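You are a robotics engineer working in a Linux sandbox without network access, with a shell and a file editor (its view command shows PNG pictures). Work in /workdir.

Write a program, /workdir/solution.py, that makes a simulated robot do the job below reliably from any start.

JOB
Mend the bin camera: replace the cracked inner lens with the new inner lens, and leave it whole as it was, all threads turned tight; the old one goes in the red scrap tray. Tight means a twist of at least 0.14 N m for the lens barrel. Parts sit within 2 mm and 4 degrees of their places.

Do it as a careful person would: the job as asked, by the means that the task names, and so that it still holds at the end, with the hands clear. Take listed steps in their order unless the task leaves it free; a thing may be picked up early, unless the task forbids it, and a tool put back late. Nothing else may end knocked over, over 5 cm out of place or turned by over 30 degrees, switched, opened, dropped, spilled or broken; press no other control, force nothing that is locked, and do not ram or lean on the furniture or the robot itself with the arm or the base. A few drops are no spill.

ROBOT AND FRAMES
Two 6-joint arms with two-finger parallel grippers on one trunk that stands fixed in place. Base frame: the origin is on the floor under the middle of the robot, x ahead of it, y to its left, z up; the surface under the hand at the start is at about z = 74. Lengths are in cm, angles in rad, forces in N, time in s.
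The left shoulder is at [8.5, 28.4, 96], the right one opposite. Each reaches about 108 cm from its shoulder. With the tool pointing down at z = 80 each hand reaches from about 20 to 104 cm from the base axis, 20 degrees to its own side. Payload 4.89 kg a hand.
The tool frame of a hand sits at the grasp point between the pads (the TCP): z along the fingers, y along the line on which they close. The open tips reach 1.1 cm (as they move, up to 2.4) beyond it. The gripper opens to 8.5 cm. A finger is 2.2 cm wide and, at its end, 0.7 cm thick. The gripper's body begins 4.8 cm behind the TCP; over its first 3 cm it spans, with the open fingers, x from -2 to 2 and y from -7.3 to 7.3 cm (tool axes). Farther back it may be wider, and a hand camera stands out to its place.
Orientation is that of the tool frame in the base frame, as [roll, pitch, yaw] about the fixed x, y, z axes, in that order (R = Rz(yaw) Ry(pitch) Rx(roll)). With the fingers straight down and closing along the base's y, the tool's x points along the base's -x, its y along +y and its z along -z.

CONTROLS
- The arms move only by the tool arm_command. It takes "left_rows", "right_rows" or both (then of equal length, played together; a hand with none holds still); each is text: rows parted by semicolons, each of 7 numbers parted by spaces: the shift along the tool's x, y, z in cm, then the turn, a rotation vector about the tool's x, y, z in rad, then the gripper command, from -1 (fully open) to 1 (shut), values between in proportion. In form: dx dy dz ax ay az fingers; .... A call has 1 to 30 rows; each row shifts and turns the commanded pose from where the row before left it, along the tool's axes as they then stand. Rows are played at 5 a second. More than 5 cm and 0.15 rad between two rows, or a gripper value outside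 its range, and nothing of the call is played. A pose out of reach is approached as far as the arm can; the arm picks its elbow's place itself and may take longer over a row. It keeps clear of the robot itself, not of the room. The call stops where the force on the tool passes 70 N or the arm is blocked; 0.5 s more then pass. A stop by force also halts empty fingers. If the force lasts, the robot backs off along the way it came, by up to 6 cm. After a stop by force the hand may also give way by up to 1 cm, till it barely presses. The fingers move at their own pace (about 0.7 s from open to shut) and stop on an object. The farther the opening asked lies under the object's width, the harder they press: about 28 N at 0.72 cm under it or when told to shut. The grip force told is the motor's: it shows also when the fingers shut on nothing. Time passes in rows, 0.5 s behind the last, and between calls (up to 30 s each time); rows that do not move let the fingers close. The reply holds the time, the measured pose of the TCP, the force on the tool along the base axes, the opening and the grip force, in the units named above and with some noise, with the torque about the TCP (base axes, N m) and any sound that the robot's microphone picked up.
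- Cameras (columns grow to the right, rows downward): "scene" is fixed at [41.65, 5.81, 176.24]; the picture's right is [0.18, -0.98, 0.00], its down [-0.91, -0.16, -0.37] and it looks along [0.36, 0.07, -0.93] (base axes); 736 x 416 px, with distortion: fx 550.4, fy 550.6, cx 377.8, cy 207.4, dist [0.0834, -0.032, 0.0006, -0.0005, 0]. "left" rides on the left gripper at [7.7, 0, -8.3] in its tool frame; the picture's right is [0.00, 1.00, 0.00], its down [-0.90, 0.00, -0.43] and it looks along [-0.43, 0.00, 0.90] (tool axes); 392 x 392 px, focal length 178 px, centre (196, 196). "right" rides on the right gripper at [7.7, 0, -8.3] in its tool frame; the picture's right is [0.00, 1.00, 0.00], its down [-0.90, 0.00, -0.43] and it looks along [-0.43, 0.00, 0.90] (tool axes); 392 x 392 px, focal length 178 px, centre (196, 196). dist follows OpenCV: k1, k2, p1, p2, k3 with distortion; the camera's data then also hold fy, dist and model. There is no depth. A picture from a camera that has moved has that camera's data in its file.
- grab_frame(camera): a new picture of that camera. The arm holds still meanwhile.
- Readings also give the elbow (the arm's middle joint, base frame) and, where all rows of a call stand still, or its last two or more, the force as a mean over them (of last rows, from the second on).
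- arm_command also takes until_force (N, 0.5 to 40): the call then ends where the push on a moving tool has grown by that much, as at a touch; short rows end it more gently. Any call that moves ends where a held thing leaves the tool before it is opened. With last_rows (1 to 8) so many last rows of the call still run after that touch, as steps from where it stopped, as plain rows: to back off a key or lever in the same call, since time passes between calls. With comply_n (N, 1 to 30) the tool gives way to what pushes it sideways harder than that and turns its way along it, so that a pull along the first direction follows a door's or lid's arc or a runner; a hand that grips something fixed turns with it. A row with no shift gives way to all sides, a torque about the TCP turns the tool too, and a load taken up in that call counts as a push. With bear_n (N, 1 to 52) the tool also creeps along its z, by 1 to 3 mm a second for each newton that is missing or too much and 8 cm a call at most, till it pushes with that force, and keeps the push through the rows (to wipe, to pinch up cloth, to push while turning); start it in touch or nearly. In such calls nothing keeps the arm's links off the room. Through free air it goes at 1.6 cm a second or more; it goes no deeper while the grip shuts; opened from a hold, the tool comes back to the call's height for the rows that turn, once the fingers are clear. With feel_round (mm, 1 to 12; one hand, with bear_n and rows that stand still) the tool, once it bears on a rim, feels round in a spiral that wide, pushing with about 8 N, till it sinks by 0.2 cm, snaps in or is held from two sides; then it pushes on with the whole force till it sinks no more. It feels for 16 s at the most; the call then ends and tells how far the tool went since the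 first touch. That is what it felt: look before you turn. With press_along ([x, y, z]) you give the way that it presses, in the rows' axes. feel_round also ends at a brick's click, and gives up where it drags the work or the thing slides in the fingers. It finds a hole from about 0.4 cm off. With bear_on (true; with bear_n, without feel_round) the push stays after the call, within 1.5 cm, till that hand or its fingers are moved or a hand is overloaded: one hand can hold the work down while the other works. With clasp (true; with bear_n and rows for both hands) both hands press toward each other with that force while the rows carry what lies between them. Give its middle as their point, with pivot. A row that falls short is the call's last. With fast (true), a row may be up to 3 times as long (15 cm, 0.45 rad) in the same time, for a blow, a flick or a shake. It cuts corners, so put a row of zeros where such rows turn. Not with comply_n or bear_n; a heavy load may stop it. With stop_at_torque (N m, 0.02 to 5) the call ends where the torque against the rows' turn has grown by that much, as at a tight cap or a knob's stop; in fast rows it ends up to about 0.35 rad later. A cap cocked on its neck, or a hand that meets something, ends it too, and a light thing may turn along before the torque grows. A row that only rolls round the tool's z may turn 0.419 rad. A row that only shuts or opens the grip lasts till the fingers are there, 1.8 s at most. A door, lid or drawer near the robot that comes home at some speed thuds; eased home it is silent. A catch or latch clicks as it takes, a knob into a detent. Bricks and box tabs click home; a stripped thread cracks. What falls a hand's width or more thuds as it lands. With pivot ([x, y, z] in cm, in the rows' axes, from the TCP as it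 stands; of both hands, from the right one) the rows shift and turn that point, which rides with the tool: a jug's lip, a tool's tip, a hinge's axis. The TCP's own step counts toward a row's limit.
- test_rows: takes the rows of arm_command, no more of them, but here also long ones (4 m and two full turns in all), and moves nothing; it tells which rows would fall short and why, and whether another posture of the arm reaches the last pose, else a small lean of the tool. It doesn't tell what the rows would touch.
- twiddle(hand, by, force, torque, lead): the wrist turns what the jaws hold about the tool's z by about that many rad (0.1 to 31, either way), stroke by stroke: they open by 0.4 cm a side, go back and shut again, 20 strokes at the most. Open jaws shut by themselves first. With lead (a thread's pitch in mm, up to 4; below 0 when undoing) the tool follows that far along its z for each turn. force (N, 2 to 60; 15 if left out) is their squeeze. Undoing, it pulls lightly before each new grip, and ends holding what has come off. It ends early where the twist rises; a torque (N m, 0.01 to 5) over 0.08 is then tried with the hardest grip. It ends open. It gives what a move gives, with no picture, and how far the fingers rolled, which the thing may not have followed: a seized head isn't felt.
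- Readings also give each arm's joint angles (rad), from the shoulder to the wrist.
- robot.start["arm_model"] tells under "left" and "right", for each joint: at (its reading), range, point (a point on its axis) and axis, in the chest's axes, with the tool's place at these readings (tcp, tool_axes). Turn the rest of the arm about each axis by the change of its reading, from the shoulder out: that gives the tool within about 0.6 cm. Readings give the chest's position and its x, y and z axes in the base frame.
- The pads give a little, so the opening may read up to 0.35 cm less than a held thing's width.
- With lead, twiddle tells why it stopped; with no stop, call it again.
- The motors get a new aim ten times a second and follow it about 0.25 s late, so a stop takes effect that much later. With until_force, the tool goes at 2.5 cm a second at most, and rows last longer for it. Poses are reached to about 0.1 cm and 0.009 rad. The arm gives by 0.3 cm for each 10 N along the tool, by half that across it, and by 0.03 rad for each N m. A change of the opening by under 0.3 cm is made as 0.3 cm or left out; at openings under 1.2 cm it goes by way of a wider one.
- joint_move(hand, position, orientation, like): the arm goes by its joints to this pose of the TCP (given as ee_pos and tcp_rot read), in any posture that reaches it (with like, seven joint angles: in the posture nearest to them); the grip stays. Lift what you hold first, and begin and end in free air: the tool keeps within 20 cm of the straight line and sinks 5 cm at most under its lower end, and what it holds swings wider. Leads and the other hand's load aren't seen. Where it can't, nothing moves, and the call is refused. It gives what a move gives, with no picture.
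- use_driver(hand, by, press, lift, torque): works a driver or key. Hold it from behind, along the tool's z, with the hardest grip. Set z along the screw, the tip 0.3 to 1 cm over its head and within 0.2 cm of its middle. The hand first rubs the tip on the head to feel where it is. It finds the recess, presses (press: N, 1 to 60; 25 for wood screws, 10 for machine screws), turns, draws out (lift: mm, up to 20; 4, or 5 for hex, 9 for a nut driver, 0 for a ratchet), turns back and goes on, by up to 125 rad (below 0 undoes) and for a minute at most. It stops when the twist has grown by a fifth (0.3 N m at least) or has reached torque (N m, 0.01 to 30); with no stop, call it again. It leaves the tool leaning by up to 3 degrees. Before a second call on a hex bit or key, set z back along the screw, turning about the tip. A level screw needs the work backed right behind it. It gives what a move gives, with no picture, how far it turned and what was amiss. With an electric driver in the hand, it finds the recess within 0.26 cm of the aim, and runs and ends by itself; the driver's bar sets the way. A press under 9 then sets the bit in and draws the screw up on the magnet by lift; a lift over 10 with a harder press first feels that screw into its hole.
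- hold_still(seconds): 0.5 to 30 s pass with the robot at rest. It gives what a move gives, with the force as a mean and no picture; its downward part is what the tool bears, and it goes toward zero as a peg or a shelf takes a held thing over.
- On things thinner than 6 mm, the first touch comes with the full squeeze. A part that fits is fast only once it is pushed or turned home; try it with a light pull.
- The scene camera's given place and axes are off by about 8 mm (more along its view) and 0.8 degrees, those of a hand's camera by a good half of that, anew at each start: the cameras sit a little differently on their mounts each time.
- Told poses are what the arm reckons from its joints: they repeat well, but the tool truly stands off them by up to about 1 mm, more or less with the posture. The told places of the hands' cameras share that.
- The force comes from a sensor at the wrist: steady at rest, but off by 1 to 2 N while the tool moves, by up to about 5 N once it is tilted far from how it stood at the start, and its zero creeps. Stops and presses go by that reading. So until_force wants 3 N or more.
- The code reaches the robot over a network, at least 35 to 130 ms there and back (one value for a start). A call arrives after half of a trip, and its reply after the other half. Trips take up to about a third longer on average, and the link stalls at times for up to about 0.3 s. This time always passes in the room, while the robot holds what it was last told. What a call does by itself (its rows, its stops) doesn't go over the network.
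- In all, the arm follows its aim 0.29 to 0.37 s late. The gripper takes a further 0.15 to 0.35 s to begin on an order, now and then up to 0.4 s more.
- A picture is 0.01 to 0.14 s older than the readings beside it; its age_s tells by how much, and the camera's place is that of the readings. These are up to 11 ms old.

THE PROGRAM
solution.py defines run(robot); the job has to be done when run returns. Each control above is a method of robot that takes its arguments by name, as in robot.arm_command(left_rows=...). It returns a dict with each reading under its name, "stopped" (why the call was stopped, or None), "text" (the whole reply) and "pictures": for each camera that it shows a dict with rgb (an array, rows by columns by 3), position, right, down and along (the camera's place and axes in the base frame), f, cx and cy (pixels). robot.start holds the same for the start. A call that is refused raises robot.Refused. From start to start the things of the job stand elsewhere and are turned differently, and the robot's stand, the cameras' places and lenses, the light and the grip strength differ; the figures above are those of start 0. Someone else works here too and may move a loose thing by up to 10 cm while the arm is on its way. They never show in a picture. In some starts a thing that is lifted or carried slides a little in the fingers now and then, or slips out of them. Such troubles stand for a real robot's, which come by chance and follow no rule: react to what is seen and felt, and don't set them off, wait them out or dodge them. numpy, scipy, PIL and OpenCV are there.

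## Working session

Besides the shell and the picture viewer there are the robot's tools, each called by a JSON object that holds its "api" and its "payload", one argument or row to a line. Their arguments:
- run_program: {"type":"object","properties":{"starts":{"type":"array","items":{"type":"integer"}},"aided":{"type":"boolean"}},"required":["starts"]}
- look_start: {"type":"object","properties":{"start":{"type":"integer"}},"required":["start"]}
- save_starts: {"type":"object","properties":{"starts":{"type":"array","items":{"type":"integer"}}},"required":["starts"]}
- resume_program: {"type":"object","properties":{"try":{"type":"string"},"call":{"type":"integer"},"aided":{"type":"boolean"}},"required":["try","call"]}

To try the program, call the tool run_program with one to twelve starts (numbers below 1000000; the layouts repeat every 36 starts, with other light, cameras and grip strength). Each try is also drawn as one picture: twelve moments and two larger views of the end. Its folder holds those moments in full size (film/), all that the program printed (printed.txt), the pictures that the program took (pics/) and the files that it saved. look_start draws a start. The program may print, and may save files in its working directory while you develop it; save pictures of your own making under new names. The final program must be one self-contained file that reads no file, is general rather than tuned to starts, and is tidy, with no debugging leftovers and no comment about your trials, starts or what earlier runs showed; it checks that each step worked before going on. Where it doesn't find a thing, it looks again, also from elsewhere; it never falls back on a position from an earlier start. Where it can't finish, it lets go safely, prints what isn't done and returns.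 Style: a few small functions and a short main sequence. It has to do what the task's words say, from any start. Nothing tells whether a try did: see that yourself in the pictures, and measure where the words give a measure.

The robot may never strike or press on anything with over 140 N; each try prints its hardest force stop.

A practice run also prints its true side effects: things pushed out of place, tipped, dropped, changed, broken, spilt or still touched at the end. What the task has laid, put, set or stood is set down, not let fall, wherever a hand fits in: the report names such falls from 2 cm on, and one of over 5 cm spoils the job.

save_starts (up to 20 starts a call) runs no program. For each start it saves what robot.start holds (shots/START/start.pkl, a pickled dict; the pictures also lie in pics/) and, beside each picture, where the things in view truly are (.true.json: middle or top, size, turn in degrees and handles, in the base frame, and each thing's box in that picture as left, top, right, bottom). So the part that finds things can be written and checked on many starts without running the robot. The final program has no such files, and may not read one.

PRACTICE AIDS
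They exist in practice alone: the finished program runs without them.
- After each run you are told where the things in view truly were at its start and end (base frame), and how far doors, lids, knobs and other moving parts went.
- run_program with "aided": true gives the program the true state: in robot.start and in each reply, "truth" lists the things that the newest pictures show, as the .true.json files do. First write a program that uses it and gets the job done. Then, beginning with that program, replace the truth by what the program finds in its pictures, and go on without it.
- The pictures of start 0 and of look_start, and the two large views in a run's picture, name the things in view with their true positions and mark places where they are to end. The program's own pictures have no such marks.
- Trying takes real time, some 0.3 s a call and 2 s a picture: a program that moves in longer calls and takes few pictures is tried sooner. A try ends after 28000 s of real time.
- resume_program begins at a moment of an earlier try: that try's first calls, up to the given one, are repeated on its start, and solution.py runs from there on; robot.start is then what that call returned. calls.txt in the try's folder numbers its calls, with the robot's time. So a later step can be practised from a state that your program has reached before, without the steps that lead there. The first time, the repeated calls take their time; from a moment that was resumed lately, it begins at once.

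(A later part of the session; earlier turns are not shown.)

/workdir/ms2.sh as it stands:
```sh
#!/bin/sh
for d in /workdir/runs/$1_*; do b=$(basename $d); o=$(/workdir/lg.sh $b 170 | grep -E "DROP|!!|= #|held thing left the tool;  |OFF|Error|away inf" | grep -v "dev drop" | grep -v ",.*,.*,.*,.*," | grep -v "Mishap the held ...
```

```bash
cd /workdir && cat src/d_job.py
```

```text
# ---------------------------------------------------------------- the job

class Job:
    """One hand works at a time, while the other waits at its side."""

    def __init__(self, robot):
        self.robot = robot
        self.hands = [Hand(robot, "left"), Hand(robot, "right")]
        self.hand = self.main = self.hands[0]
        self.barrel = Part("lens barrel", "black", BARREL)
        self.old, self.new = Part("cracked lens", "blue"), Part("new lens", "blue")
        self.rings = [Part("iris ring", "yellow"), Part("outer lens", "green"), Part("light filter", "red")]
        self.bench = Bench([self.barrel, self.old, self.new, *self.rings])

    # Getting about

    def nearer(self, place):
        return min(self.hands, key=lambda hand: np.linalg.norm(hand.root - place[:2]))

    def use(self, place, wanted=None):
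        """Work on with the wanted hand if it reaches the place, else with the nearer one."""
        wanted = wanted or self.main
        chosen = wanted if wanted.reaches(place) else self.nearer(place)
        self.park([hand for hand in self.hands if hand is not chosen])
        self.hand = chosen
        return chosen

    def park(self, hands):
        for self.hand in hands:
            place = np.r_[self.hand.root + (39, 6 * np.sign(self.hand.root[1])), TABLE + 31]
            if np.linalg.norm(self.hand.at[:3] - place) > 1:
                self.travel(place, 0.0)

    def travel(self, place, yaw, tilt=0.0, load=None):
        """Go up, across and down to a place, or to as near over it as is clear."""
        hand = self.hand
        hull = np.vstack([hand.hull(), solid(load.shape, *load.hold)]) if load else hand.hull()
        way = np.linspace(hand.at, (*place, yaw, tilt), 30)
        needs = [self.bench.headroom(hull, pose, *pose[3:]) + (load.slide if load else 1.5) for pose in way]
        far = np.linalg.norm(way[-1, :2] - way[0, :2]) > 5
        high = max(*needs, place[2], (TABLE + 7.5 + hull[:, 2].max()) * far)
        start, end = (min(high, hand.ceiling(pose, *pose[3:])) for pose in way[[0, -1]])
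        if start > hand.at[2] + 0.1:
            hand.fly(z=start, step=1.5)
        hand.fly(pos=(*place[:2], max(end, place[2])), yaw=yaw, tilt=tilt)
        if max(place[2], needs[-1]) < end - 0.1:
            hand.fly(z=max(place[2], needs[-1]))

    # Finding things

    def look(self, place=None, turn=0.0):
        """A picture by the working hand, from where it is or from over a place."""
        if place is not None:
            self.travel(self.hand.nearest(place), self.hand.bearing(place) + turn)
        view = self.hand.look()
        self.bench.note(view)
        return view

    def views(self, near=None):
        """Pictures from more and more places, for finding what is missing."""
        lookouts = [np.array([x, y]) for x in (75.0, 50.0) for y in (0.0, 30.0, -30.0)]
        for place in [near, None, *lookouts][near is None:]:
            if place is None:
                self.park(self.hands)
                yield View(self.robot.grab_frame(camera="scene")["pictures"]["scene"])
                continue
            for turn in (0.0, 2.1, -2.1):
                self.use(place)
                yield self.look(np.r_[place[:2], TABLE + 22], turn)

    def sight(self, view, part, within=15.0):
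        """Where the patch that is most likely the part puts it, and its outline; or None."""
        (colour, shape), bench = part.looks, self.bench
        middle = part.centre + shape[:, 1].mean() * part.axis
        small, large = 2 * shape[0, 0], np.hypot(2 * shape[0, 0], np.ptp(shape[:, 1]))
        hidden = [solid(1.2 * twin.shape, twin.centre, twin.axis) for twin in bench.parts
                  if twin is not part and twin.colour == part.colour and twin.centre is not None]
        if colour == "black":
            hidden += [np.vstack([box_points(*bench.body, np.add(size, 0.3), size[2]) for size in (PLATE, HOUSING)])]
        best = within, None
        for place, size, hull in view.patches(colour, middle[2], hidden):
            away = np.linalg.norm(place - middle)
            if not 0.7 * small < size < (1.3 if part.known else 2.0) * large:
                continue
            if away > 2 and (view.around(view.paper, hull) > 0.6 or bench.unknown(place[None, :2])[0] > 5
                             or part is not self.old and bench.support(place) == TRAY_FLOOR):
                continue
            cost = away + 2 * abs(size - np.clip(size, small, large))
            if away > 2 and not part.known:
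                cost += 0.4 * within * view.around(~view.table, hull)
            if cost < best[0]:
                best = cost, (place - middle + part.centre, (view, view.edges(colour, hull)))
        return best[1]

    def locate(self, view, part, within=15.0, tolerance=GOOD_FIT):
        """Whether a view shows the part lying the way it did; if so, its place is noted."""
        seen = self.sight(view, part, within)
        if not seen:
            return False
        miss, centre, _, _ = fit([seen[1]], part.looks[1], seen[0], part.axis)
        if miss < tolerance:
            part.centre = centre
        return miss < tolerance

    def recheck(self, part):
        """Look at a part again; gives how far it is from its known place."""
        before = part.centre
        if self.locate(self.look(), part):
            return np.linalg.norm(part.centre - before)
        part.known = False
        return np.inf

    def circle(self, part, heights):
        """The part's outlines from all round, with the tool so high over its middle; none if it hides."""
        sightings = []
        self.hand.grip(8.5)
        for turn, height in zip((0.0, 2.1, -2.1, 0.0), heights):
            if height < heights[0] and not sightings:
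                break
            seen = self.sight(self.look(part.centre + height * UP, turn), part)
            if seen:
                part.centre = seen[0]
                sightings.append(seen[1])
        return sightings if len(sightings) >= len(heights) - 1 else []

    def calibrate(self, part):
        """Find how the hand's camera sits on its mount, and just where an upright part stands."""
        sightings = self.circle(part, np.array([8.0, 3.0, 3.0, 0.0]) + GRASP)
        if sightings:
            miss, centre, _, mount = fit(sightings, part.looks[1], part.centre, UP, mount=1.0)
            if miss < 0.7 * GOOD_FIT:
                part.centre, self.hand.mount = centre, self.hand.mount + mount
                return
        part.known = False
        raise Mishap(f"the {part.name} is not to be seen clearly")

    def examine(self, part):
        """Look at a part from all round, from high up and then from near, to tell how it lies."""
        hand = self.use(part.centre)
        for height in np.array([14.0, 4.0]) + 2 * part.half:
            sightings = self.circle(part, [height] * 3)
            if not sightings:
                return
            miss, part.centre, part.axis, mount = self.bench.lie(part, sightings, not hand.calibrated)
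        if miss < GOOD_FIT * (1.6 if part is self.barrel else 1):
            part.known, hand.mount = True, hand.mount + mount

    def study(self, part):
        """Search for a part, beginning where it was last, till it is known how it lies."""
        part.known = part.fitted = False
        last = np.r_[part.centre[:2], TABLE + part.radius]
        for view in self.views(last):
            part.centre = last
            seen = self.sight(view, part, 200.0)
            if seen:
                part.centre = seen[0]
                self.examine(part)
            if part.known:
                return
        raise Stuck(f"the {part.name} is nowhere to be seen")

    def survey(self):
        """Find the camera, the tray and the new lens."""
        bench = self.bench
        views = [View(self.robot.start["pictures"][camera]) for camera in ("left", "right", "scene")]
        for view in views:
            bench.note(view)
        bench.body = find_body(views) or first(find_body([view]) for view in self.views())
        if not bench.body:
            raise Stuck("the bin camera is nowhere to be seen")
        self.main = self.nearer(bench.body[0])
        self.use(bench.body[0])
        views.insert(0, self.look(np.r_[bench.body[0] - (8, 0), TABLE + 26]))
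        bench.body = find_body(views[:1]) or bench.body
        for part in (self.old, *self.rings, self.barrel):
            part.centre, part.known, part.fitted = self.home(part), True, True
        bench.tray = first(map(find_tray, views))
        self.new.centre = np.r_[bench.body[0], TABLE + self.new.half]
        if not any(self.locate(view, self.new, 60.0, 0.2 * GOOD_FIT) for view in views):
            self.study(self.new)
        self.use(bench.body[0])
        self.calibrate(self.barrel)
        self.set_axis(self.barrel.centre[:2])

    def set_axis(self, place):
        """Take this place for the axis of the camera's socket and of all that is fitted on it."""
        self.bench.body = place, self.bench.body[1]
        for part in self.bench.parts:
            if part.fitted:
                part.centre = self.home(part)

    def home(self, part):
        """Where a part's centre belongs."""
        level = self.rings.index(part) + 1 if part in self.rings else 0
        return np.r_[self.bench.body[0], BARREL_HOME if part is self.barrel else LENS_HOME + level * RING_PITCH]

    # Handling

    def roomiest(self, poses, part=None):
        """Of some (place, yaw, tilt, dislike), the pose in reach that leaves the hand most room."""
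        hand, hull = self.hand, self.hand.hull()
        poses = [pose for pose in poses if hand.ceiling(*pose[:3]) > pose[0][2] + 7
                 and abs(pose[1] - hand.bearing(pose[0])) < 2.9]
        if not poses:
            raise Stuck("a part lies out of reach")
        return min(poses, key=lambda pose: self.bench.squeeze(hull, *pose[:3], part) + pose[3])[:3]

    def grasp(self, part):
        """The place, yaw and tilt at which to take a part, if may be so that it can be stood up."""
        bearing, lying = self.hand.bearing(part.centre), abs(part.axis[2]) < 0.7
        if lying:  # across it, or else by its ends
            toward = np.arctan2(-part.axis[1], -part.axis[0]) - bearing
            ways = [(wrap(toward + n * np.pi / 2), 0.0, dislike) for n, dislike in enumerate((0, 3, 1, 3))]
        else:
            ways = [(turn, 0.0, 0.03 * abs(turn) + 2 * (part.axis[2] < 0)) for turn in np.linspace(-2.8, 2.8, 29)]
            ways += [(turn, LOW_TILT, 0.0) for turn in SIDEWAYS if part.axis[2] < 0]
        if self.hand.ceiling(part.centre) < TABLE + 16:  # far off, the hand has to lean outward
            ways += [(turn, np.sign(abs(turn) - 1) * tilt, 4 + tilt)
                     for turn in (-2.8, -2.4, -0.5, 0.0, 0.5, 2.4, 2.8) for tilt in (0.15, 0.3, 0.45, 0.6)]
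        poses = []
        for turn, tilt, dislike in ways:
            axes, point, depth = attitude(bearing + turn, tilt), part.centre, 1.1 if tilt else 1.7 if lying else GRASP
            if lying and part is self.barrel and abs(axes[:, 1] @ part.axis) < 0.3:
                point, depth = point + 1.8 * part.axis, 1.1
            place = point - depth * axes[:, 2]
            place[2] = max(place[2], part.centre[2] - part.drop(part.axis) + 2.8)
            poses.append((place, bearing + turn, tilt, dislike))
        return self.roomiest(poses, part)

    def approach(self, part, wanted):
        """Bring a hand's open fingers round a part, following it if it is moved."""
        for _ in range(4):
            if not part.upright:
                self.study(part)
            hand = self.use(part.centre, wanted)
            if part.upright and not hand.calibrated:
                self.calibrate(part)
            hand.grip(2 * part.radius + 2.8)
            place, yaw, tilt = self.grasp(part)
            if part is self.barrel and abs(attitude(yaw)[:, 1] @ part.axis) > 0.3:
                hand.grip(8.5)
            offset = place - part.centre
            self.travel(hand.nearest(place + 4 * UP), yaw)
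            if part.upright and self.recheck(part) > 1.0:
                continue
            self.travel(part.centre + offset + 3 * UP, yaw, tilt)
            if hand.move(pos=part.centre + offset, step=0.5, until_force=5):
                part.known = False
            elif tilt or not part.upright or not 0.8 < self.recheck(part) < np.inf:
                return hand.fly(pos=part.centre + offset)
            hand.fly(z=hand.at[2] + 5)
        raise Mishap(f"the {part.name} could not be got between the fingers")

    def close_on(self, part):
        """Shut the fingers and note how the part sits in them."""
        hand, square = self.hand, part.upright and not self.hand.at[4]
        width = hand.grip(0.0)
        if width < 1.2 or square and (abs(width - 2 * part.radius) > 0.4 or self.recheck(part) > 1.0):
            part.known = False
            raise Mishap(f"the fingers missed the {part.name}")
        part.hold, part.fitted = (hand.rot.T @ (part.centre - hand.pos), hand.rot.T @ part.axis), False

    def check_hold(self, part):
        """See how the held part sits: one that has slid down seems to have come nearer the camera."""
        hand, hold = self.hand, part.hold[0]
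        self.check_grip(part)
        part.centre = hand.pos + hand.rot @ hold
        if self.recheck(part) > 0.8:
            raise Mishap(f"the {part.name} has slid too far in the fingers")
        seen = hand.rot.T @ (part.centre - hand.pos)
        hold[2] += (seen[0] - hold[0]) * (hold[2] - part.half - hand.eye[2]) / (hand.eye[0] - seen[0])

    def check_grip(self, part):
        if self.hand.read("grip_width") < 1.2:
            raise Mishap(f"the {part.name} slipped out")

    def let_go(self, part):
        hand = self.hand
        part.centre, part.axis, part.hold = hand.pos + hand.rot @ part.hold[0], hand.rot @ part.hold[1], None
        hand.grip(min(max(2 * part.radius, hand.read("grip_width")) + 2.0, 8.5))

    def put_down(self, part, place, tilt=0.0):
        """Set the held part down there by touch, with the hand at that tilt."""
        hand, support = self.hand, self.bench.support(place)
        poses = []
        for turn in SIDEWAYS if tilt or not part.upright else (0.0, *SIDEWAYS):
            offset, axis = (attitude(hand.bearing(place) + turn, tilt) @ vector for vector in part.hold)
            goal = np.r_[place, support + part.drop(axis)] - offset
            poses.append((goal, hand.bearing(place) + turn, tilt, 0.01 * len(poses)))
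        goal, yaw, _ = self.roomiest(poses)
        self.travel(goal + part.slide * UP, yaw, 0.0, part)
        if tilt:
            self.travel(goal + part.slide * UP, yaw, tilt, part)
        touched = hand.move(z=goal[2] - 0.6, step=0.2, until_force=3)
        self.check_grip(part)
        part.known = bool(part.upright and not tilt and touched and abs(hand.pos[2] - goal[2]) < 1.0)
        self.let_go(part)
        if part.known:
            part.centre[2], part.axis = support + part.half, UP
            self.recheck(part)
        hand.fly(z=hand.at[2] + 2 * part.half + 2)
        if tilt:
            hand.fly(tilt=0.0)

    def fetch(self, part, wanted, upright=True):
        """Get a part into the wanted hand, standing it up and handing it over by way of the table."""
        for _ in range(6):
            self.approach(part, wanted)
            self.close_on(part)
            tilt, (x, y, z) = self.hand.at[4], part.hold[1]
            if self.hand is wanted and (part.upright and not tilt or not upright):
                return
            if upright and not part.upright and abs(y) < 0.35 and -0.7 < np.arctan2(x, -z) < 2.7:
                tilt = np.clip(np.arctan2(x, -z), LOW_TILT, HIGH_TILT + 0.35 * (part is self.barrel and not tilt))
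            room = 7 if part.upright and not tilt else 15
            self.put_down(part, self.bench.spot([self.hand, wanted], part, room), tilt)
        raise Stuck(f"the {part.name} cannot be stood upright")

    def set_aside(self, part):
        if part.hold is None:
            self.fetch(part, self.main)
        self.put_down(part, self.bench.spot([self.main], part, 7))

    def lower_on(self, part, goal, yaw):
        """Lower the held part over the camera till it bears at the goal, feeling round if it does not."""
        hand, axes = self.hand, attitude(yaw)
        clear, step = (6.7, 0.25) if part is self.barrel else (0.9, 0.1)
        self.travel(goal - axes @ part.hold[0] + clear * UP, yaw, 0.0, part)
        for dx, dy in ((0, 0), (1, 0), (-1, 0), (0, 1), (0, -1), (2, 0), (-2, 0)):
            self.check_hold(part)
            aim = goal + axes @ ((0.1 * dx, 0.1 * dy, 0) - part.hold[0])
            hand.fly(pos=(*aim[:2], hand.at[2]))
            hand.fly(z=aim[2] + clear, step=0.5)
            if hand.move(z=aim[2] - 0.5, step=step, until_force=4) and hand.pos[2] < aim[2] + 0.2:
                return self.check_grip(part)
            hand.fly(z=aim[2] + clear + 0.4, step=0.5)
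        raise Mishap(f"the {part.name} does not go into its place")

    # The steps

    def unscrew(self):
        barrel, home = self.barrel, self.home(self.barrel)
        hand = self.use(home)
        start, end = hand.bearing(home) + np.array([-STROKE, STROKE]) / 2
        hand.grip(7.4)
        self.travel(home + (GRASP + 4) * UP, start)
        if hand.move(pos=home + GRASP * UP, step=0.5, until_force=5):
            raise Mishap("something is in the way round the barrel")
        for stroke in range(10):
            if abs(hand.grip(0.0) - 2 * barrel.radius) > 0.4:
                raise Mishap("the fingers missed the barrel")
            hand.move(yaw=end, turn=0.4 if stroke else 0.12, stop_at_torque=0.25 if stroke else 0.5)
            z = hand.at[2]
            if stroke >= 4 and not hand.move(z=z + 0.5, step=0.1, until_force=5):
                barrel.hold, barrel.fitted = (GRASP * UP, -UP), False
                hand.fly(z=min(z + 8, hand.ceiling(home)), step=1.0)
                return self.check_hold(barrel)
            hand.move(z=z)
            hand.grip(5.6)
            hand.fly(yaw=start, turn=0.4)
            hand.fly(pos=(*home[:2], min(z + THREAD_PITCH * STROKE / (2 * np.pi), home[2] + GRASP + 0.45)))
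        raise Mishap("the barrel does not come off")

    def take_off_barrel(self):
        if self.barrel.fitted:
            self.unscrew()
        if self.bench.on_camera(self.barrel, 9):
            self.set_aside(self.barrel)

    def take_off_rings(self):
        if self.rings[-1].fitted:
            self.use(self.bench.body[0])
            self.calibrate(self.rings[-1])
            self.set_axis((self.rings[-1].centre[:2] + self.bench.body[0]) / 2)
        for ring in reversed(self.rings):
            if self.bench.on_camera(ring, 9):
                self.set_aside(ring)

    def scrap(self):
        """Lay the cracked lens in the tray."""
        bench, lens = self.bench, self.old
        bench.tray = bench.tray or first(map(find_tray, self.views()))
        if not bench.tray:
            raise Stuck("the scrap tray is nowhere to be seen")
        self.fetch(lens, self.main if self.main.reaches(bench.tray[0]) else self.nearer(bench.tray[0]), False)
        for _ in range(4):
            before = bench.tray[0]
            self.travel(self.hand.nearest(np.r_[before, TABLE + 14]), self.hand.bearing(before), 0.0, lens)
            bench.tray = find_tray(self.look())
            if not bench.tray or not self.hand.reaches(bench.tray[0]):
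                raise Mishap("the scrap tray has been moved")
            if np.linalg.norm(bench.tray[0] - before) < 2:
                break
        self.put_down(lens, bench.tray[0])
        view = self.look(np.r_[bench.tray[0], TABLE + 14])
        bench.tray, seen = find_tray(view), self.sight(view, lens)
        if not (bench.tray and seen and box_gap(seen[0][:2], *bench.tray, np.add(TRAY, -1.5)) == 0):
            lens.known = False
            raise Mishap("the cracked lens is not in the tray")

    def seat(self, ring):
        self.fetch(ring, self.main)
        home = self.home(ring)
        self.lower_on(ring, home, self.main.bearing(home))
        self.let_go(ring)
        ring.centre, ring.axis = home, UP
        ring.known = ring.fitted = self.recheck(ring) < 0.2
        if not ring.fitted:
            raise Mishap(f"the {ring.name} is not in its seat")

    def screw_on(self):
        barrel, home, hand = self.barrel, self.home(self.barrel), self.main
        start, end = hand.bearing(home) + np.array([STROKE, -STROKE]) / 2
        self.fetch(barrel, hand)
        self.lower_on(barrel, home + 0.5 * UP, start)
        self.let_go(barrel)
        barrel.centre, barrel.axis, barrel.fitted = home + 0.4 * UP, UP, True
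        for _ in range(9):
            idle = hand.read("moment")[2]
            hand.grip(0.0)
            hand.move(z=hand.at[2] - 0.08)
            if hand.move(yaw=end, turn=0.2, stop_at_torque=0.1):
                break
            hand.grip(5.6)
            hand.fly(yaw=start, turn=0.4)
            hand.fly(pos=(*home[:2], hand.at[2]))
        for _ in range(12):
            if hand.read("moment")[2] - idle > TIGHT:
                break
            hand.move(yaw=hand.at[3] - 0.05, rest=2)
        twist = hand.read("moment")[2] - idle
        hand.grip(7.0)
        barrel.centre = home
        if twist < TIGHT or self.recheck(barrel) > 0.3:
            raise Mishap("the barrel is not home and tight")

    def build(self):
        """Fit what is missing of the stack, from the bottom up, and then the barrel."""
        self.take_off_barrel()
        for ring in (self.new, *self.rings):
            if not ring.fitted:
                self.seat(ring)
        self.screw_on()

    # When things go wrong

    def free_hand(self):
        """Set down what is still held; note as lost what is not."""
        hand = self.hand
        for part in self.bench.parts:
            if part.hold is not None:
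                part.known = False
                if hand.grip(0.0) > 1.2:
                    self.put_down(part, self.bench.spot([hand], part, 7), hand.at[4])
                else:
                    self.let_go(part)
        hand.grip(max(hand.opening, 6.5))
        hand.fly(z=min(hand.at[2] + 5, max(hand.ceiling(hand.at, *hand.at[3:]), hand.at[2])))

    def in_place(self, part):
        """Whether a part is in its place on the camera, as seen from two sides."""
        home = self.home(part)
        hand = self.use(home)
        for turn in (1.4, -1.4):
            part.centre, part.axis, part.known = home, UP, True
            part.fitted = True
            self.travel(hand.nearest(home + (2 * part.half + 3) * UP), hand.bearing(home) + turn)
            if self.recheck(part) > (0.8 if part is self.barrel else 0.2):
                part.known = part.fitted = False
                return False
        part.centre = home
        return True

    def take_stock(self):
        """From the top of the stack down, see what is still in place and where the rest has got to."""
        for part in (self.barrel, *self.rings[::-1], self.old, self.new):
            if (part.fitted or not part.known and self.bench.on_camera(part, 2)) and self.in_place(part):
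                return
            if not part.known:
                self.study(part)
            if self.bench.on_camera(part, 3):
                return

    def persist(self, step):
        """Do a step; after a mishap, set things straight and try it again."""
        trouble = None
        for _ in range(10):
            try:
                if trouble:
                    self.free_hand()
                if trouble and self.main.calibrated:
                    self.take_stock()
                return step()
            except Mishap as mishap:
                trouble = mishap
        raise Stuck(str(trouble))

    def withdraw(self):
        for _ in range(3):
            try:
                self.free_hand()
                return self.park(self.hands)
            except (Mishap, Stuck, self.robot.Refused) as reason:
                print(f"The hands are not clear yet: {reason}.")


def first(found):
    return next(filter(None, found), None)


def run(robot):
    job = Job(robot)
    steps = [("finding the parts", job.survey),
             ("taking off the barrel", job.take_off_barrel),
             ("taking off the rings", job.take_off_rings),
             ("scrapping the cracked lens", job.scrap),
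             ("fitting the new lens, the rings and the barrel", job.build)]
    try:
        while steps:
            job.persist(steps[0][1])
            steps.pop(0)
        print("The new lens is fitted, the barrel is tight and the cracked lens is in the tray.")
    except (Stuck, robot.Refused) as reason:
        print(f"Stopped: {reason}. Not done: {'; '.join(name for name, _ in steps)}.")
    job.withdraw()
```

```bash
cd /workdir && ./ms2.sh 024 | head -80; cat dev/harness.py; cat lg.sh
```

```text
== 024_start1020
 212 364.5 > l  [68.09, 22.0, 87.11] SLIP  ['heard: thud']
 235 408.4 = #53 miss 0.18  true [65.2 16.2 74.9] tilt 180 axis [0. 0. -1.] 
 259 464.7 = #62 miss 0.20  true [65.2 16.2 74.9] tilt 180 axis [0. 0. -1.] 
 294 542.4 = #69 miss 0.55  true [68.1 26.9 75.8] tilt 90 axis [-0.58 -0.68 -0.44] 
 327 613.8 = #76 miss 0.23  true [68.2 27.4 74.9] 
== 024_start1021
 229 401.9 > l  [61.05, 15.01, 85.91] SLIP  
 257 453.7 = #58 miss 0.09  true [65. 14.2 74.9] 
== 024_start1023
 293 572.1 OFF 0.50 cm 0.014 rad
== 024_start1024
 191 384.1 = #41 miss 0.10  true [65.4 -9.7 74.9] 
 230 458.7 > l  [86.94, 8.32, 84.48] SLIP  
 257 510.3 = #58 miss 0.27  true [79.7 15.9 75.8] tilt 90 axis [-0.25 0.97 0.01] 
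 280 561.3 = #65 miss 0.30  true [79.7 15.9 75.8] tilt 90 axis [-0.26 0.97 -0. ] 
 288 581.0 > l  [89.89, 29.39, 84.96] SLIP  
 311 630.5 = #72 miss 0.11  true [85.5 24.2 74.9] 
 322 648.6 > l  [85.52, 24.16, 84.42] SLIP  
 345 696.6 = #82 miss 0.11  true [88.4 32.8 74.9] tilt 180 axis [0. 0. -1.] 
 364 743.4 = #89 miss 0.14  true [88.4 32.8 74.9] tilt 180 axis [0. 0. -1.] 
 398 824.3 = #96 miss 0.50  true [91.1 30.9 75.8] tilt 90 axis [-0.23 -0.97 0.01] 
 432 903.4 = #103 miss 0.11  true [90.9 32.3 74.9] 
== 024_start1025
 174 334.3 > l  [74.8, 26.0, 84.61] SLIP  
 199 385.4 = #44 miss 0.40  true [74.4 22.2 75.3] tilt 166 axis [0. 0. 1.] 
 295 509.4 !! Mishap the iris ring does not go into its place
 323 567.4 = #72 miss 0.24  true [65.9 -8.1 74.9] 
 376 639.7 !! Mishap the iris ring does not go into its place
 404 698.8 = #91 miss 0.17  true [65.9 -8. 74.9] 
 457 771.0 !! Mishap the iris ring does not go into its place
 485 829.6 = #110 miss 0.23  true [65.9 -8. 74.9] 
 538 902.3 !! Mishap the iris ring does not go into its place
 566 960.9 = #129 miss 0.16  true [65.9 -8.1 74.9] 
 619 1034.6 !! Mishap the iris ring does not go into its place
 647 1092.3 = #148 miss 0.24  true [66. -8.1 74.9] 
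 700 1165.6 !! Mishap the iris ring does not go into its place
 728 1224.8 = #167 miss 0.25  true [65.9 -8.1 74.9] 
== 024_start1027
 208 382.4 > l  [66.0, 14.96, 87.11] SLIP  
 231 430.2 = #53 miss 0.20  true [68.5 16.6 74.9] 
 331 629.5 OFF 0.10 cm 0.033 rad
 333 637.2 OFF 0.54 cm 0.011 rad


# ======== development harness ========
import pickle as _pk, time as _time, functools as _ft, traceback as _tb
np.set_printoptions(precision=2, suppress=True, linewidth=220)
_LOG = open("log.txt", "w"); _S = dict(n=0, depth=0, truth={}, clock=0, job=None, calls=0, tag="")
_NAMES = {"lens barrel": "lens barrel", "cracked lens": "cracked inner lens", "new lens": "inner lens", "iris ring": "iris ring", "outer lens": "outer lens", "light filter": "light filter"}
def _log(*a): print(f"{_S['calls']:4d} {_S['clock']:6.1f}", "  " * _S["depth"], *a, file=_LOG, flush=True)
def _err(p):
    t = _S["truth"].get(_NAMES[p.name])
    if not t or p.centre is None: return "(unseen)"
    c = np.array(t["centre"], float)
    return f"err {p.centre - c} true {c} tilt {t['tilt']} axis {p.axis}" + ("" if p.known else " UNKNOWN")
class _Proxy:
    def __init__(s, r): s.r = r; s.start = r.start; s.Refused = r.Refused; s.state = r.start
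    def _t(s, rep):
        if _S["calls"] > _BUDGET: raise RuntimeError("dev budget")
        _S["calls"] += 1; _S["clock"] = rep.get("clock", _S["clock"])
        if "truth" in rep: _S["truth"] = {x["name"]: x for x in rep["truth"]}
    def arm_command(s, **k):
        if _HOOK: k = _HOOK(s, k) or k
        rep = s.r.arm_command(**k); s._t(rep); s.state = rep
        side = "left" if "left_rows" in k else "right"
        std = ('clock', 'left_', 'right_', 'chest', 'left joints', 'right joints', 'stopped', 'stops so far')
        ex = [l for l in rep['text'].split('\n') if not l.startswith(std)]
        opt = {a: b for a, b in k.items() if not a.endswith("rows")}
        if rep["stopped"] or ex or opt or np.linalg.norm(rep[side + "_contact_force"]) > 8:
            _log(">", side[0], opt or "", rep[side + "_ee_pos"], "F", rep[side + "_contact_force"], "Mz", rep[side + "_moment"][2], "w", rep[side + "_grip_width"], (rep["stopped"] or "")[:60], ex or "")
        return rep
    def grab_frame(s, camera):
        rep = s.r.grab_frame(camera=camera); s._t(rep); _S["n"] += 1
        job = _S["job"]
        rep["state"] = {k: v for k, v in s.state.items() if k != "pictures"}; rep["side"] = camera
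        rep["mount"] = next((h.mount for h in job.hands if h.side == camera), np.zeros(6))
        _pk.dump(rep, open(f"{_S['n']:03d}_{_S['tag']}.pkl", "wb"))
        return rep
    def __getattr__(s, n): return getattr(s.r, n)
def _wrap(name, quiet=False):
    f = getattr(Job, name)
    @_ft.wraps(f)
    def g(self, *a, **k):
        _S["job"] = self; part = next((x for x in a if isinstance(x, Part)), None)
        args = [x.name if isinstance(x, Part) else x.side if isinstance(x, Hand) else np.round(x, 2) if isinstance(x, (float, np.ndarray)) else x for x in a]
        if not quiet: _log(name, self.hand.side[0], *args)
        _S["depth"] += 1; old = _S["tag"]; _S["tag"] = name + ("-" + part.name.split()[0] if part else "") if name not in ("recheck", "check_hold") else old
        try: r = f(self, *a, **k)
        except (Mishap, Stuck) as e:
            if not getattr(e, "told", 0): _log("!!", type(e).__name__, e); e.told = 1
            raise
        finally: _S["depth"] -= 1; _S["tag"] = old
        if name == "recheck": _log(f"see#{_S['n']} {part.name} away {r:.2f} miss {_S.get('miss', -1):.2f}", _err(part))
        if name in ("calibrate", "study"): _log(f"= #{_S['n']} miss {_S.get('miss', -1):.2f}", _err(part), np.round(self.hand.mount, 3).tolist() if name == "calibrate" else "")
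        if name == "check_hold": _log("hold", part.hold[0])
        if name == "grasp": _log("grasp", r[0], "yaw-b %.2f tilt %.2f" % (r[1] - self.hand.bearing(r[0]), r[2]))
        return r
    setattr(Job, name, g)
for _n in ("survey calibrate study approach close_on put_down lower_on unscrew lift_barrel scrap seat screw_on free_hand take_stock in_place set_aside withdraw take_off_barrel take_off_rings build").split():
    if hasattr(Job, _n): _wrap(_n)
for _n in ("recheck", "grasp", "check_hold"): _wrap(_n, True)
_fit = fit
def fit(*a, **k):
    r = _fit(*a, **k); _S["miss"] = r[0]; return r
_lie = Bench.lie
def _lie2(*a):
    r = _lie(*a); _S["miss"] = r[0]; return r
Bench.lie = _lie2
_HOOK = None; _BUDGET = 900
_run = run
def run(robot):
    t = _time.time()
    try: _run(_Proxy(robot))
    except Exception: _log(_tb.format_exc()); print(_tb.format_exc()[-600:])
    _log("END real %.0f" % (_time.time() - t), {n: (x.get("centre", x.get("top")), x.get("tilt")) for n, x in _S["truth"].items()})
_fly = Hand.fly
def _fly2(self, **g):
    _fly(self, **g)
    d = np.linalg.norm(self.pos - self.at[:3]); a = np.linalg.norm(Rotation.from_matrix(attitude(*self.at[3:]).T @ self.rot).as_rotvec())
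    if d > 0.4 or a > 0.03: _log("OFF %.2f cm %.3f rad" % (d, a))
Hand.fly = _fly2
#!/bin/sh
# lg.sh RUN [width] : compact log
sed -e 's/stopped in row [0-9]* ([a-z]* hand): //' -e 's/the force on the tool changed.*/TOUCH/' -e "s/{'until_force': \([0-9]*\)}/uf\1/" -e "s/{'stop_at_torque': \([0-9.]*\)}/tq\1/" -e 's/ tilt 0 axis \[0. 0. 1.\]//' -e 's/\[ */[/g' -e 's/\([0-9.]\)  */\1 /g' /workdir/runs/$1/log.txt | cut -c1-${2:-170}
```

```bash
cd /workdir && ./lg.sh 024_start1025 170 | head -220
```

```text
   0 0.0 survey l
   3 5.9 calibrate l lens barrel
  15 30.2 = #5 miss 0.35 err [0.02 -0. 0. ] true [72.5 10. 82. ] [0.372, 0.535, -0.644, 0.002, -0.001, -0.005]
  15 30.2 take_off_barrel l
  15 30.2 unscrew l
  18 40.4 > l uf5 [72.55, 9.98, 84.08] F [0.4, -0.8, 0.4] Mz 0.0 w 7.44 
  20 49.9 > l tq0.5 [72.53, 10.02, 84.19] F [-0.2, 0.1, 2.6] Mz -0.03 w 4.49 
  21 53.0 > l tq0.5 [72.52, 10.02, 84.21] F [-0.8, -0.2, 2.9] Mz -0.03 w 4.49 
  27 65.5 > l tq0.25 [72.5, 10.01, 84.19] F [-0.1, -0.8, 2.3] Mz -0.03 w 4.52 
  33 78.3 > l tq0.25 [72.5, 10.02, 84.31] F [-1.4, -0.1, 2.6] Mz -0.05 w 4.56 
  39 90.9 > l tq0.25 [72.48, 10.02, 84.4] F [0.0, -0.5, 2.7] Mz -0.04 w 4.6 
  45 103.3 > l tq0.25 [72.51, 10.0, 84.49] F [-0.4, -0.2, 3.3] Mz -0.05 w 4.56 
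  46 105.4 > l uf5 [72.51, 10.0, 84.49] F [-0.4, -0.4, -0.9] Mz 0.02 w 4.56 TOUCH
  52 118.2 > l tq0.25 [72.49, 9.96, 84.53] F [-0.1, -0.6, 3.3] Mz -0.03 w 4.52 
  53 120.4 > l uf5 [72.49, 9.98, 84.94] F [0.2, -0.6, -0.2] Mz -0.03 w 4.52 
  55 122.9 see#6 lens barrel away 0.08 miss 0.19 err [0.04 0. 0.09] true [72.5 9.9 90.3]
  55 122.9 hold [0. 0. 2.13]
  55 122.9 set_aside l lens barrel
  55 122.9 put_down l lens barrel [61. 10.]
  59 136.4 > l uf3 [61.07, 9.99, 79.49] F [-0.1, -0.7, 1.1] Mz 0.0 w 4.52 TOUCH
  61 138.2 see#7 lens barrel away 0.12 miss 0.13 err [0.06 0.03 -0.05] true [60.9 10. 77.4]
  62 140.1 take_off_rings l
  62 140.1 calibrate l light filter
  73 164.0 = #11 miss 0.10 err [0.03 -0.02 0. ] true [72.5 10. 84.1] [0.362, 0.506, -0.617, 0.006, -0.002, -0.005]
  73 164.0 set_aside l light filter
  73 164.0 approach l light filter left
  74 165.4 grasp [72.53 9.99 86.15] yaw-b 0.00 tilt 0.00
  77 168.3 see#12 light filter away 0.06 miss 0.08 err [-0.03 0.01 0. ] true [72.5 10. 84.1]
  79 172.1 > l uf5 [72.44, 10.0, 86.14] F [0.2, -0.3, 0.6] Mz 0.0 w 6.4 
  80 172.1 see#13 light filter away 0.03 miss 0.12 err [-0.01 -0.01 0. ] true [72.5 10. 84.1]
  81 173.4 close_on l light filter
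  83 175.2 see#14 light filter away 0.03 miss 0.25 err [0.02 -0.02 0. ] true [72.5 10. 84.1]
  83 175.2 put_down l light filter [60. 0.]
  87 185.8 > l uf3 [60.01, -0.05, 76.92] F [0.2, -0.3, 1.1] Mz 0.0 w 3.6 TOUCH
  89 187.4 see#15 light filter away 0.02 miss 0.05 err [0.07 -0.03 -0.03] true [60. 0. 74.9]
  90 188.9 set_aside l outer lens
  90 188.9 approach l outer lens left
  91 190.1 grasp [72.53 9.99 84.85] yaw-b 0.00 tilt 0.00
  94 196.4 see#16 outer lens away 0.07 miss 0.19 err [-0.05 0.01 0. ] true [72.5 10. 82.8]
  96 200.1 > l uf5 [72.49, 9.99, 84.84] F [0.3, -0.4, 0.1] Mz 0.0 w 6.36 
  97 200.1 see#17 outer lens away 0.01 miss 0.27 err [-0.04 0.01 0. ] true [72.5 10. 82.8]
  98 201.4 close_on l outer lens
 100 203.2 see#18 outer lens away 0.03 miss 0.38 err [-0.01 0.01 0. ] true [72.5 10. 82.8]
 100 203.2 put_down l outer lens [61. 20.]
 104 212.6 > l uf3 [61.02, 19.95, 76.91] F [0.3, -1.0, 0.8] Mz 0.0 w 3.6 TOUCH
 106 214.2 see#19 outer lens away 0.06 miss 0.05 err [0.04 -0. -0.03] true [61. 19.9 74.9]
 107 215.8 set_aside l iris ring
 107 215.8 approach l iris ring left
 108 217.6 grasp [72.53 9.99 83.55] yaw-b 0.00 tilt 0.00
 111 222.8 see#20 iris ring away 0.03 miss 0.11 err [0.05 -0. 0. ] true [72.5 10. 81.5]
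 113 226.6 > l uf5 [72.53, 9.96, 83.56] F [0.5, -0.9, 0.5] Mz 0.0 w 6.47 
 114 226.6 see#21 iris ring away 0.02 miss 0.09 err [0.06 -0.02 0. ] true [72.5 10. 81.5]
 115 227.9 close_on l iris ring
 117 229.7 see#22 iris ring away 0.07 miss 0.11 err [0. -0.07 0. ] true [72.5 10. 81.5]
 117 229.7 put_down l iris ring [66. -8.]
 121 240.4 > l uf3 [66.0, -8.0, 76.81] F [0.4, -0.3, 1.1] Mz -0.01 w 3.6 TOUCH
 123 241.9 see#23 iris ring away 0.04 miss 0.19 err [0.12 -0.01 -0.03] true [65.9 -8. 74.9]
 124 243.5 scrap l
 124 243.5 approach l cracked lens right
 126 252.9 calibrate r cracked lens
 137 279.6 = #27 miss 0.14 err [0.01 0.08 0. ] true [72.5 10. 80.2] [-0.218, 0.18, -0.168, -0.011, 0.005, -0.0]
 138 281.1 grasp [72.51 10.08 82.25] yaw-b 0.00 tilt 0.00
 141 283.9 see#28 cracked lens away 0.04 miss 0.06 err [-0.02 0.05 0. ] true [72.5 10. 80.2]
 143 287.6 > r uf5 [72.48, 10.04, 82.22] F [0.0, 0.4, 0.1] Mz 0.02 w 6.44 
 144 287.6 see#29 cracked lens away 0.03 miss 0.15 err [-0.03 0.08 0. ] true [72.5 10. 80.2]
 145 289.0 close_on r cracked lens
 147 291.0 see#30 cracked lens away 0.03 miss 0.23 err [-0.03 0.11 0. ] true [72.5 10. 80.2]
 150 296.4 put_down r cracked lens [75.41 -24.96]
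 152 301.4 > r uf3 [75.42, -24.92, 77.29] F [0.1, 0.0, 1.1] Mz 0.01 w 3.56 the force on the tool change 
 154 303.2 see#32 cracked lens away 0.04 miss 0.08 err [-0.06 0.06 -0.02] true [75.5 -25. 75.3]
 158 307.9 build r
 158 307.9 take_off_barrel r
 158 307.9 seat r new lens
 158 307.9 approach r new lens left
 161 316.9 grasp [73.64 25.51 76.92] yaw-b -1.00 tilt 0.00
 164 322.2 see#34 new lens away 1.29 miss 0.04 err [0.01 -0.03 -0.03] true [74.8 26.1 74.9]
 165 323.6 grasp [74.81 26.07 76.92] yaw-b -1.00 tilt 0.00
 167 324.9 see#35 new lens away 0.02 miss 0.03 err [0.01 -0.05 -0.03] true [74.8 26.1 74.9]
 169 328.7 > l uf5 [74.88, 26.01, 76.86] F [0.6, -0.6, 0.9] Mz -0.01 w 6.4 
 170 328.7 see#36 new lens away 0.02 miss 0.05 err [0.01 -0.07 -0.03] true [74.8 26.1 74.9]
 171 330.0 close_on l new lens
 173 331.8 see#37 new lens away 0.09 miss 0.17 err [0.1 -0.05 -0.03] true [74.8 26.1 74.9] tilt 1 axis [0. 0. 1.]
 173 331.8 lower_on l new lens [72.53 9.99 80.2 ] -0.45
 174 334.3 > l  [74.8, 26.0, 84.61] F [0.0, -0.4, -0.1] Mz -0.03 w 0.0 the held thing left the tool;  
 174 334.3 !! Mishap the held thing left the tool; the commanded pose is now the measured one
 174 334.3 free_hand l
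 178 340.3 take_stock l
 178 340.3 study l new lens
 199 385.4 = #44 miss 0.40 err [0.06 -0.04 -0.42] true [74.4 22.2 75.3] tilt 166 axis [0. 0. 1.] 
 199 385.4 build l
 199 385.4 take_off_barrel l
 199 385.4 seat l new lens
 199 385.4 approach l new lens left
 200 388.4 grasp [74.46 22.16 76.92] yaw-b -1.20 tilt 0.00
 203 392.3 see#45 new lens away 0.03 miss 0.15 err [0.09 -0.04 -0.42] true [74.4 22.2 75.3] tilt 166 axis [0. 0. 1.]
 205 396.1 > l uf5 [74.52, 22.15, 76.89] F [0.6, -0.5, 0.2] Mz 0.01 w 6.4 
 206 396.1 see#46 new lens away 0.13 miss 0.24 err [0.07 -0.17 -0.42] true [74.4 22.2 75.3] tilt 166 axis [0. 0. 1.]
 207 397.4 close_on l new lens
 209 399.3 see#47 new lens away 0.06 miss 0.30 err [-0.01 -0.22 -0.42] true [74.5 22.3 75.3] tilt 166 axis [0. 0. 1.]
 209 399.3 lower_on l new lens [72.53 9.99 80.2 ] -0.45
 212 404.4 see#48 new lens away 0.08 miss 0.52 err [0.13 -0.05 -0.44] true [72.3 10. 82.9] tilt 166 axis [0. 0. 1.]
 212 404.4 hold [0.03 0.01 2.11]
 215 410.2 > l uf4 [72.54, 10.01, 82.69] F [0.3, -0.6, 1.3] Mz 0.0 w 3.56 TOUCH
 217 411.6 see#49 new lens away 0.03 miss 0.48 err [0.19 -0.09 -0.53] true [72.3 10.1 82. ] tilt 166 axis [0. 0. 1.]
 217 411.6 hold [0.03 0.01 2.11]
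 220 416.6 > l uf4 [72.39, 10.0, 82.67] F [0.1, -1.0, 0.9] Mz 0.0 w 3.56 TOUCH
 222 418.0 see#50 new lens away 0.03 miss 0.46 err [0.14 -0.07 -0.52] true [72.2 10.1 82. ] tilt 166 axis [0. 0. 1.]
 222 418.0 hold [0.03 0.01 2.15]
 225 423.2 > l uf4 [72.65, 9.96, 82.71] F [0.2, -0.7, 1.7] Mz -0.01 w 3.56 TOUCH
 227 424.6 see#51 new lens away 0.04 miss 0.49 err [0.24 -0.08 -0.52] true [72.4 10. 82. ] tilt 166 axis [0. 0. 1.]
 227 424.6 hold [0.03 0.01 2.11]
 230 429.9 > l uf4 [72.57, 10.03, 82.64] F [-0.1, -0.5, 0.6] Mz 0.01 w 3.56 TOUCH
 232 431.3 see#52 new lens away 0.02 miss 0.36 err [0.18 -0.07 -0.55] true [72.4 10.1 82.1] tilt 167 axis [0. 0. 1.]
 232 431.3 hold [0.03 0.01 2.09]
 235 436.7 > l uf4 [72.5, 9.92, 82.62] F [-0.2, -0.6, 0.9] Mz -0.01 w 3.56 TOUCH
 237 438.1 see#53 new lens away 0.04 miss 0.41 err [0.15 -0.07 -0.45] true [72.3 10. 82. ] tilt 168 axis [0. 0. 1.]
 237 438.1 hold [0.03 0.01 2.13]
 240 443.8 > l uf4 [72.43, 10.02, 82.58] F [-0.3, -0.8, 0.5] Mz -0.01 w 3.56 TOUCH
 242 445.3 see#54 new lens away 0.01 miss 0.44 err [0.1 -0.07 -0.58] true [72.3 10.1 82.1] tilt 169 axis [0. 0. 1.]
 242 445.3 hold [0.03 0.01 2.14]
 245 450.9 > l uf4 [72.73, 9.87, 82.53] F [-0.6, -0.8, 0.6] Mz 0.0 w 3.56 TOUCH
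 247 452.7 see#55 new lens away 0.01 miss 0.13 err [0.02 -0.02 -0.5 ] true [72.5 10. 80.7] tilt 180 axis [0. 0. 1.]
 247 452.7 seat l iris ring
 247 452.7 approach l iris ring left
 248 454.2 grasp [66.02 -8.01 76.92] yaw-b -0.20 tilt 0.00
 252 459.5 see#56 iris ring away 0.08 miss 0.19 err [0.13 -0.08 -0.03] true [65.9 -8. 74.9]
 254 463.2 > l uf5 [66.03, -8.09, 76.88] F [-0.4, -1.1, 0.5] Mz 0.02 w 6.47 
 255 463.2 see#57 iris ring away 0.07 miss 0.20 err [0.1 -0.02 -0.03] true [65.9 -8. 74.9]
 256 464.6 close_on l iris ring
 258 466.6 see#58 iris ring away 0.03 miss 0.19 err [0.03 -0.03 -0.03] true [66. -8. 74.9]
 258 466.6 lower_on l iris ring [72.53 9.99 81.5 ] -0.45
 261 471.4 see#59 iris ring away 0.11 miss 0.24 err [-0.04 0. 0.03] true [72.5 10. 83.7]
 261 471.4 hold [-0.01 0.02 2.15]
 264 476.1 > l uf4 [72.53, 9.97, 84.47] F [-0.1, -0.7, 1.1] Mz 0.0 w 3.56 TOUCH
 266 477.3 see#60 iris ring away 0.05 miss 0.25 err [0.08 -0.03 -0.09] true [72.5 10. 82.9]
 266 477.3 hold [-0.01 0.02 2.1 ]
 269 481.4 > l uf4 [72.44, 10.05, 84.48] F [-0.9, -0.6, 0.9] Mz -0.01 w 3.56 TOUCH
 271 482.5 see#61 iris ring away 0.03 miss 0.14 err [0.05 -0.08 -0.02] true [72.4 10.1 82.8] tilt 1 axis [0. 0. 1.]
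 271 482.5 hold [-0.01 0.02 2.11]
 274 486.6 > l uf4 [72.57, 9.97, 84.47] F [-0.3, -0.8, 1.4] Mz 0.0 w 3.56 TOUCH
 276 487.8 see#62 iris ring away 0.03 miss 0.21 err [0.13 -0.05 -0.03] true [72.5 10. 82.8]
 276 487.8 hold [-0.01 0.02 2.09]
 279 492.0 > l uf4 [72.54, 10.08, 84.46] F [-0.5, -0.7, 1.4] Mz -0.02 w 3.56 TOUCH
 281 493.2 see#63 iris ring away 0.01 miss 0.20 err [0.05 -0.01 -0.02] true [72.5 10.1 82.8]
 281 493.2 hold [-0.01 0.02 2.1 ]
 284 497.3 > l uf4 [72.43, 9.88, 84.45] F [-0.4, -0.6, 1.3] Mz 0.01 w 3.56 TOUCH
 286 498.5 see#64 iris ring away 0.01 miss 0.22 err [0.05 -0.01 -0.12] true [72.4 9.9 82.9]
 286 498.5 hold [-0.01 0.02 2.11]
 289 502.9 > l uf4 [72.29, 10.07, 84.46] F [0.1, -0.5, 1.3] Mz -0.02 w 3.56 TOUCH
 291 504.0 see#65 iris ring away 0.01 miss 0.29 err [0.13 -0.03 -0.05] true [72.2 10.1 82.8]
 291 504.0 hold [-0.01 0.02 2.11]
 294 508.2 > l uf4 [72.69, 9.88, 84.47] F [0.1, -0.7, 0.9] Mz 0.0 w 3.56 TOUCH
 295 509.4 !! Mishap the iris ring does not go into its place
 295 509.4 free_hand l
 296 510.6 put_down l iris ring [66. -8.] 0.0
 300 519.4 > l uf3 [65.99, -8.07, 76.91] F [0.1, -0.9, 1.3] Mz 0.0 w 3.56 TOUCH
 304 524.8 take_stock l
 304 524.8 study l iris ring
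 323 567.4 = #72 miss 0.24 err [0.08 -0.04 -0.03] true [65.9 -8.1 74.9] 
 323 567.4 in_place l new lens
 327 578.5 see#73 new lens away 0.02 miss 0.07 err [0.01 -0.01 -0.5 ] true [72.5 10. 80.7] tilt 180 axis [0. 0. 1.]
 329 584.5 see#74 new lens away 0.04 miss 0.05 err [0.03 -0.05 -0.5 ] true [72.5 10. 80.7] tilt 180 axis [0. 0. 1.]
 329 584.5 build l
 329 584.5 take_off_barrel l
 329 584.5 seat l iris ring
 329 584.5 approach l iris ring left
 330 585.8 grasp [65.98 -8.14 76.92] yaw-b -0.20 tilt 0.00
 333 590.2 see#75 iris ring away 0.07 miss 0.18 err [0.13 -0.09 -0.03] true [65.9 -8.1 74.9]
 335 593.9 > l uf5 [66.03, -8.16, 76.98] F [-0.2, -0.8, 0.6] Mz -0.01 w 6.44 
 336 593.9 see#76 iris ring away 0.02 miss 0.26 err [0.11 -0.08 -0.03] true [65.9 -8.1 74.9]
 337 595.3 close_on l iris ring
 339 597.3 see#77 iris ring away 0.03 miss 0.16 err [0.09 -0.1 -0.03] true [65.9 -8.1 74.9]
 339 597.3 lower_on l iris ring [72.53 9.99 81.5 ] -0.45
 342 602.1 see#78 iris ring away 0.04 miss 0.18 err [0.08 -0.02 -0.02] true [72.4 10.1 83.7]
 342 602.1 hold [0.06 0. 2.03]
 345 606.6 > l uf4 [72.63, 9.95, 84.42] F [-0.1, -1.3, 0.9] Mz 0.01 w 3.6 TOUCH
 347 607.8 see#79 iris ring away 0.03 miss 0.15 err [0.05 0.02 -0.01] true [72.5 10. 82.8]
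 347 607.8 hold [0.06 0. 2.07]
 350 611.8 > l uf4 [72.43, 9.98, 84.42] F [-0.1, -1.0, 1.0] Mz 0.0 w 3.6 TOUCH
 352 612.9 see#80 iris ring away 0.01 miss 0.26 err [0.06 0.01 -0.04] true [72.3 10. 82.8] tilt 1 axis [0. 0. 1.]
 352 612.9 hold [0.06 0. 2.08]
 355 617.0 > l uf4 [72.66, 9.98, 84.43] F [0.1, -1.2, 1.0] Mz -0.01 w 3.6 TOUCH
 357 618.2 see#81 iris ring away 0.02 miss 0.20 err [0.08 -0.09 -0.14] true [72.5 10.1 82.9]
 357 618.2 hold [0.06 0. 2.07]
 360 622.5 > l uf4 [72.68, 10.05, 84.45] F [-0.1, -0.6, 0.7] Mz -0.02 w 3.6 TOUCH
 362 623.7 see#82 iris ring away 0.01 miss 0.21 err [0.02 -0.05 -0.05] true [72.6 10.1 82.8]
 362 623.7 hold [0.06 0. 2.06]
 365 627.8 > l uf4 [72.52, 9.89, 84.44] F [0.4, -1.0, 1.2] Mz -0.01 w 3.6 TOUCH
 367 628.9 see#83 iris ring away 0.01 miss 0.27 err [0.04 -0.07 -0.05] true [72.4 10. 82.8]
 367 628.9 hold [0.06 0. 2.07]
 370 633.2 > l uf4 [72.41, 10.04, 84.44] F [0.1, -1.1, 1.1] Mz -0.01 w 3.6 TOUCH
 372 634.4 see#84 iris ring away 0.01 miss 0.30 err [0.04 -0.02 -0.06] true [72.3 10.1 82.8]
 372 634.4 hold [0.06 0. 2.08]
 375 638.5 > l uf4 [72.75, 9.84, 84.43] F [-0.1, -0.7, 1.1] Mz -0.02 w 3.6 TOUCH
 376 639.7 !! Mishap the iris ring does not go into its place
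 376 639.7 free_hand l
 377 640.8 put_down l iris ring [66. -8.] 0.0
 381 649.6 > l uf3 [66.04, -7.95, 76.89] F [0.0, -1.0, 0.7] Mz 0.0 w 3.6 TOUCH
 385 655.8 take_stock l
 385 655.8 study l iris ring
 404 698.8 = #91 miss 0.17 err [0.06 -0.04 -0.03] true [65.9 -8. 74.9] 
 404 698.8 in_place l new lens
 408 709.6 see#92 new lens away 0.02 miss 0.09 err [0.01 -0. -0.5 ] true [72.5 10. 80.7] tilt 180 axis [0. 0. 1.]
 410 715.6 see#93 new lens away 0.07 miss 0.06 err [0.05 -0.08 -0.5 ] true [72.5 10. 80.7] tilt 180 axis [0. 0. 1.]
 410 715.6 build l
 410 715.6 take_off_barrel l
 410 715.6 seat l iris ring
 410 715.6 approach l iris ring left
 411 717.0 grasp [65.96 -8.04 76.92] yaw-b -0.20 tilt 0.00
 414 721.1 see#94 iris ring away 0.07 miss 0.19 err [0.08 -0.11 -0.03] true [65.9 -8. 74.9]
 416 724.9 > l uf5 [66.04, -8.11, 76.96] F [0.1, -1.0, 1.1] Mz 0.0 w 6.4 
 417 724.9 see#95 iris ring away 0.05 miss 0.21 err [0.07 -0.06 -0.03] true [65.9 -8. 74.9]
 418 726.2 close_on l iris ring
 420 728.0 see#96 iris ring away 0.03 miss 0.20 err [0.1 -0.05 -0.03] true [65.9 -8. 74.9]
 420 728.0 lower_on l iris ring [72.53 9.99 81.5 ] -0.45
 423 732.8 see#97 iris ring away 0.08 miss 0.28 err [0.01 0.01 0.07] true [72.4 10. 83.8]
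 423 732.8 hold [-0.03 0.01 2.08]
 426 737.5 > l uf4 [72.52, 10.0, 84.4] F [-0.6, -1.1, 1.5] Mz 0.0 w 3.52 TOUCH
 428 738.7 see#98 iris ring away 0.04 miss 0.23 err [0.04 -0.05 -0.08] true [72.5 10. 82.9]
 428 738.7 hold [-0.03 0.01 2.07]
```

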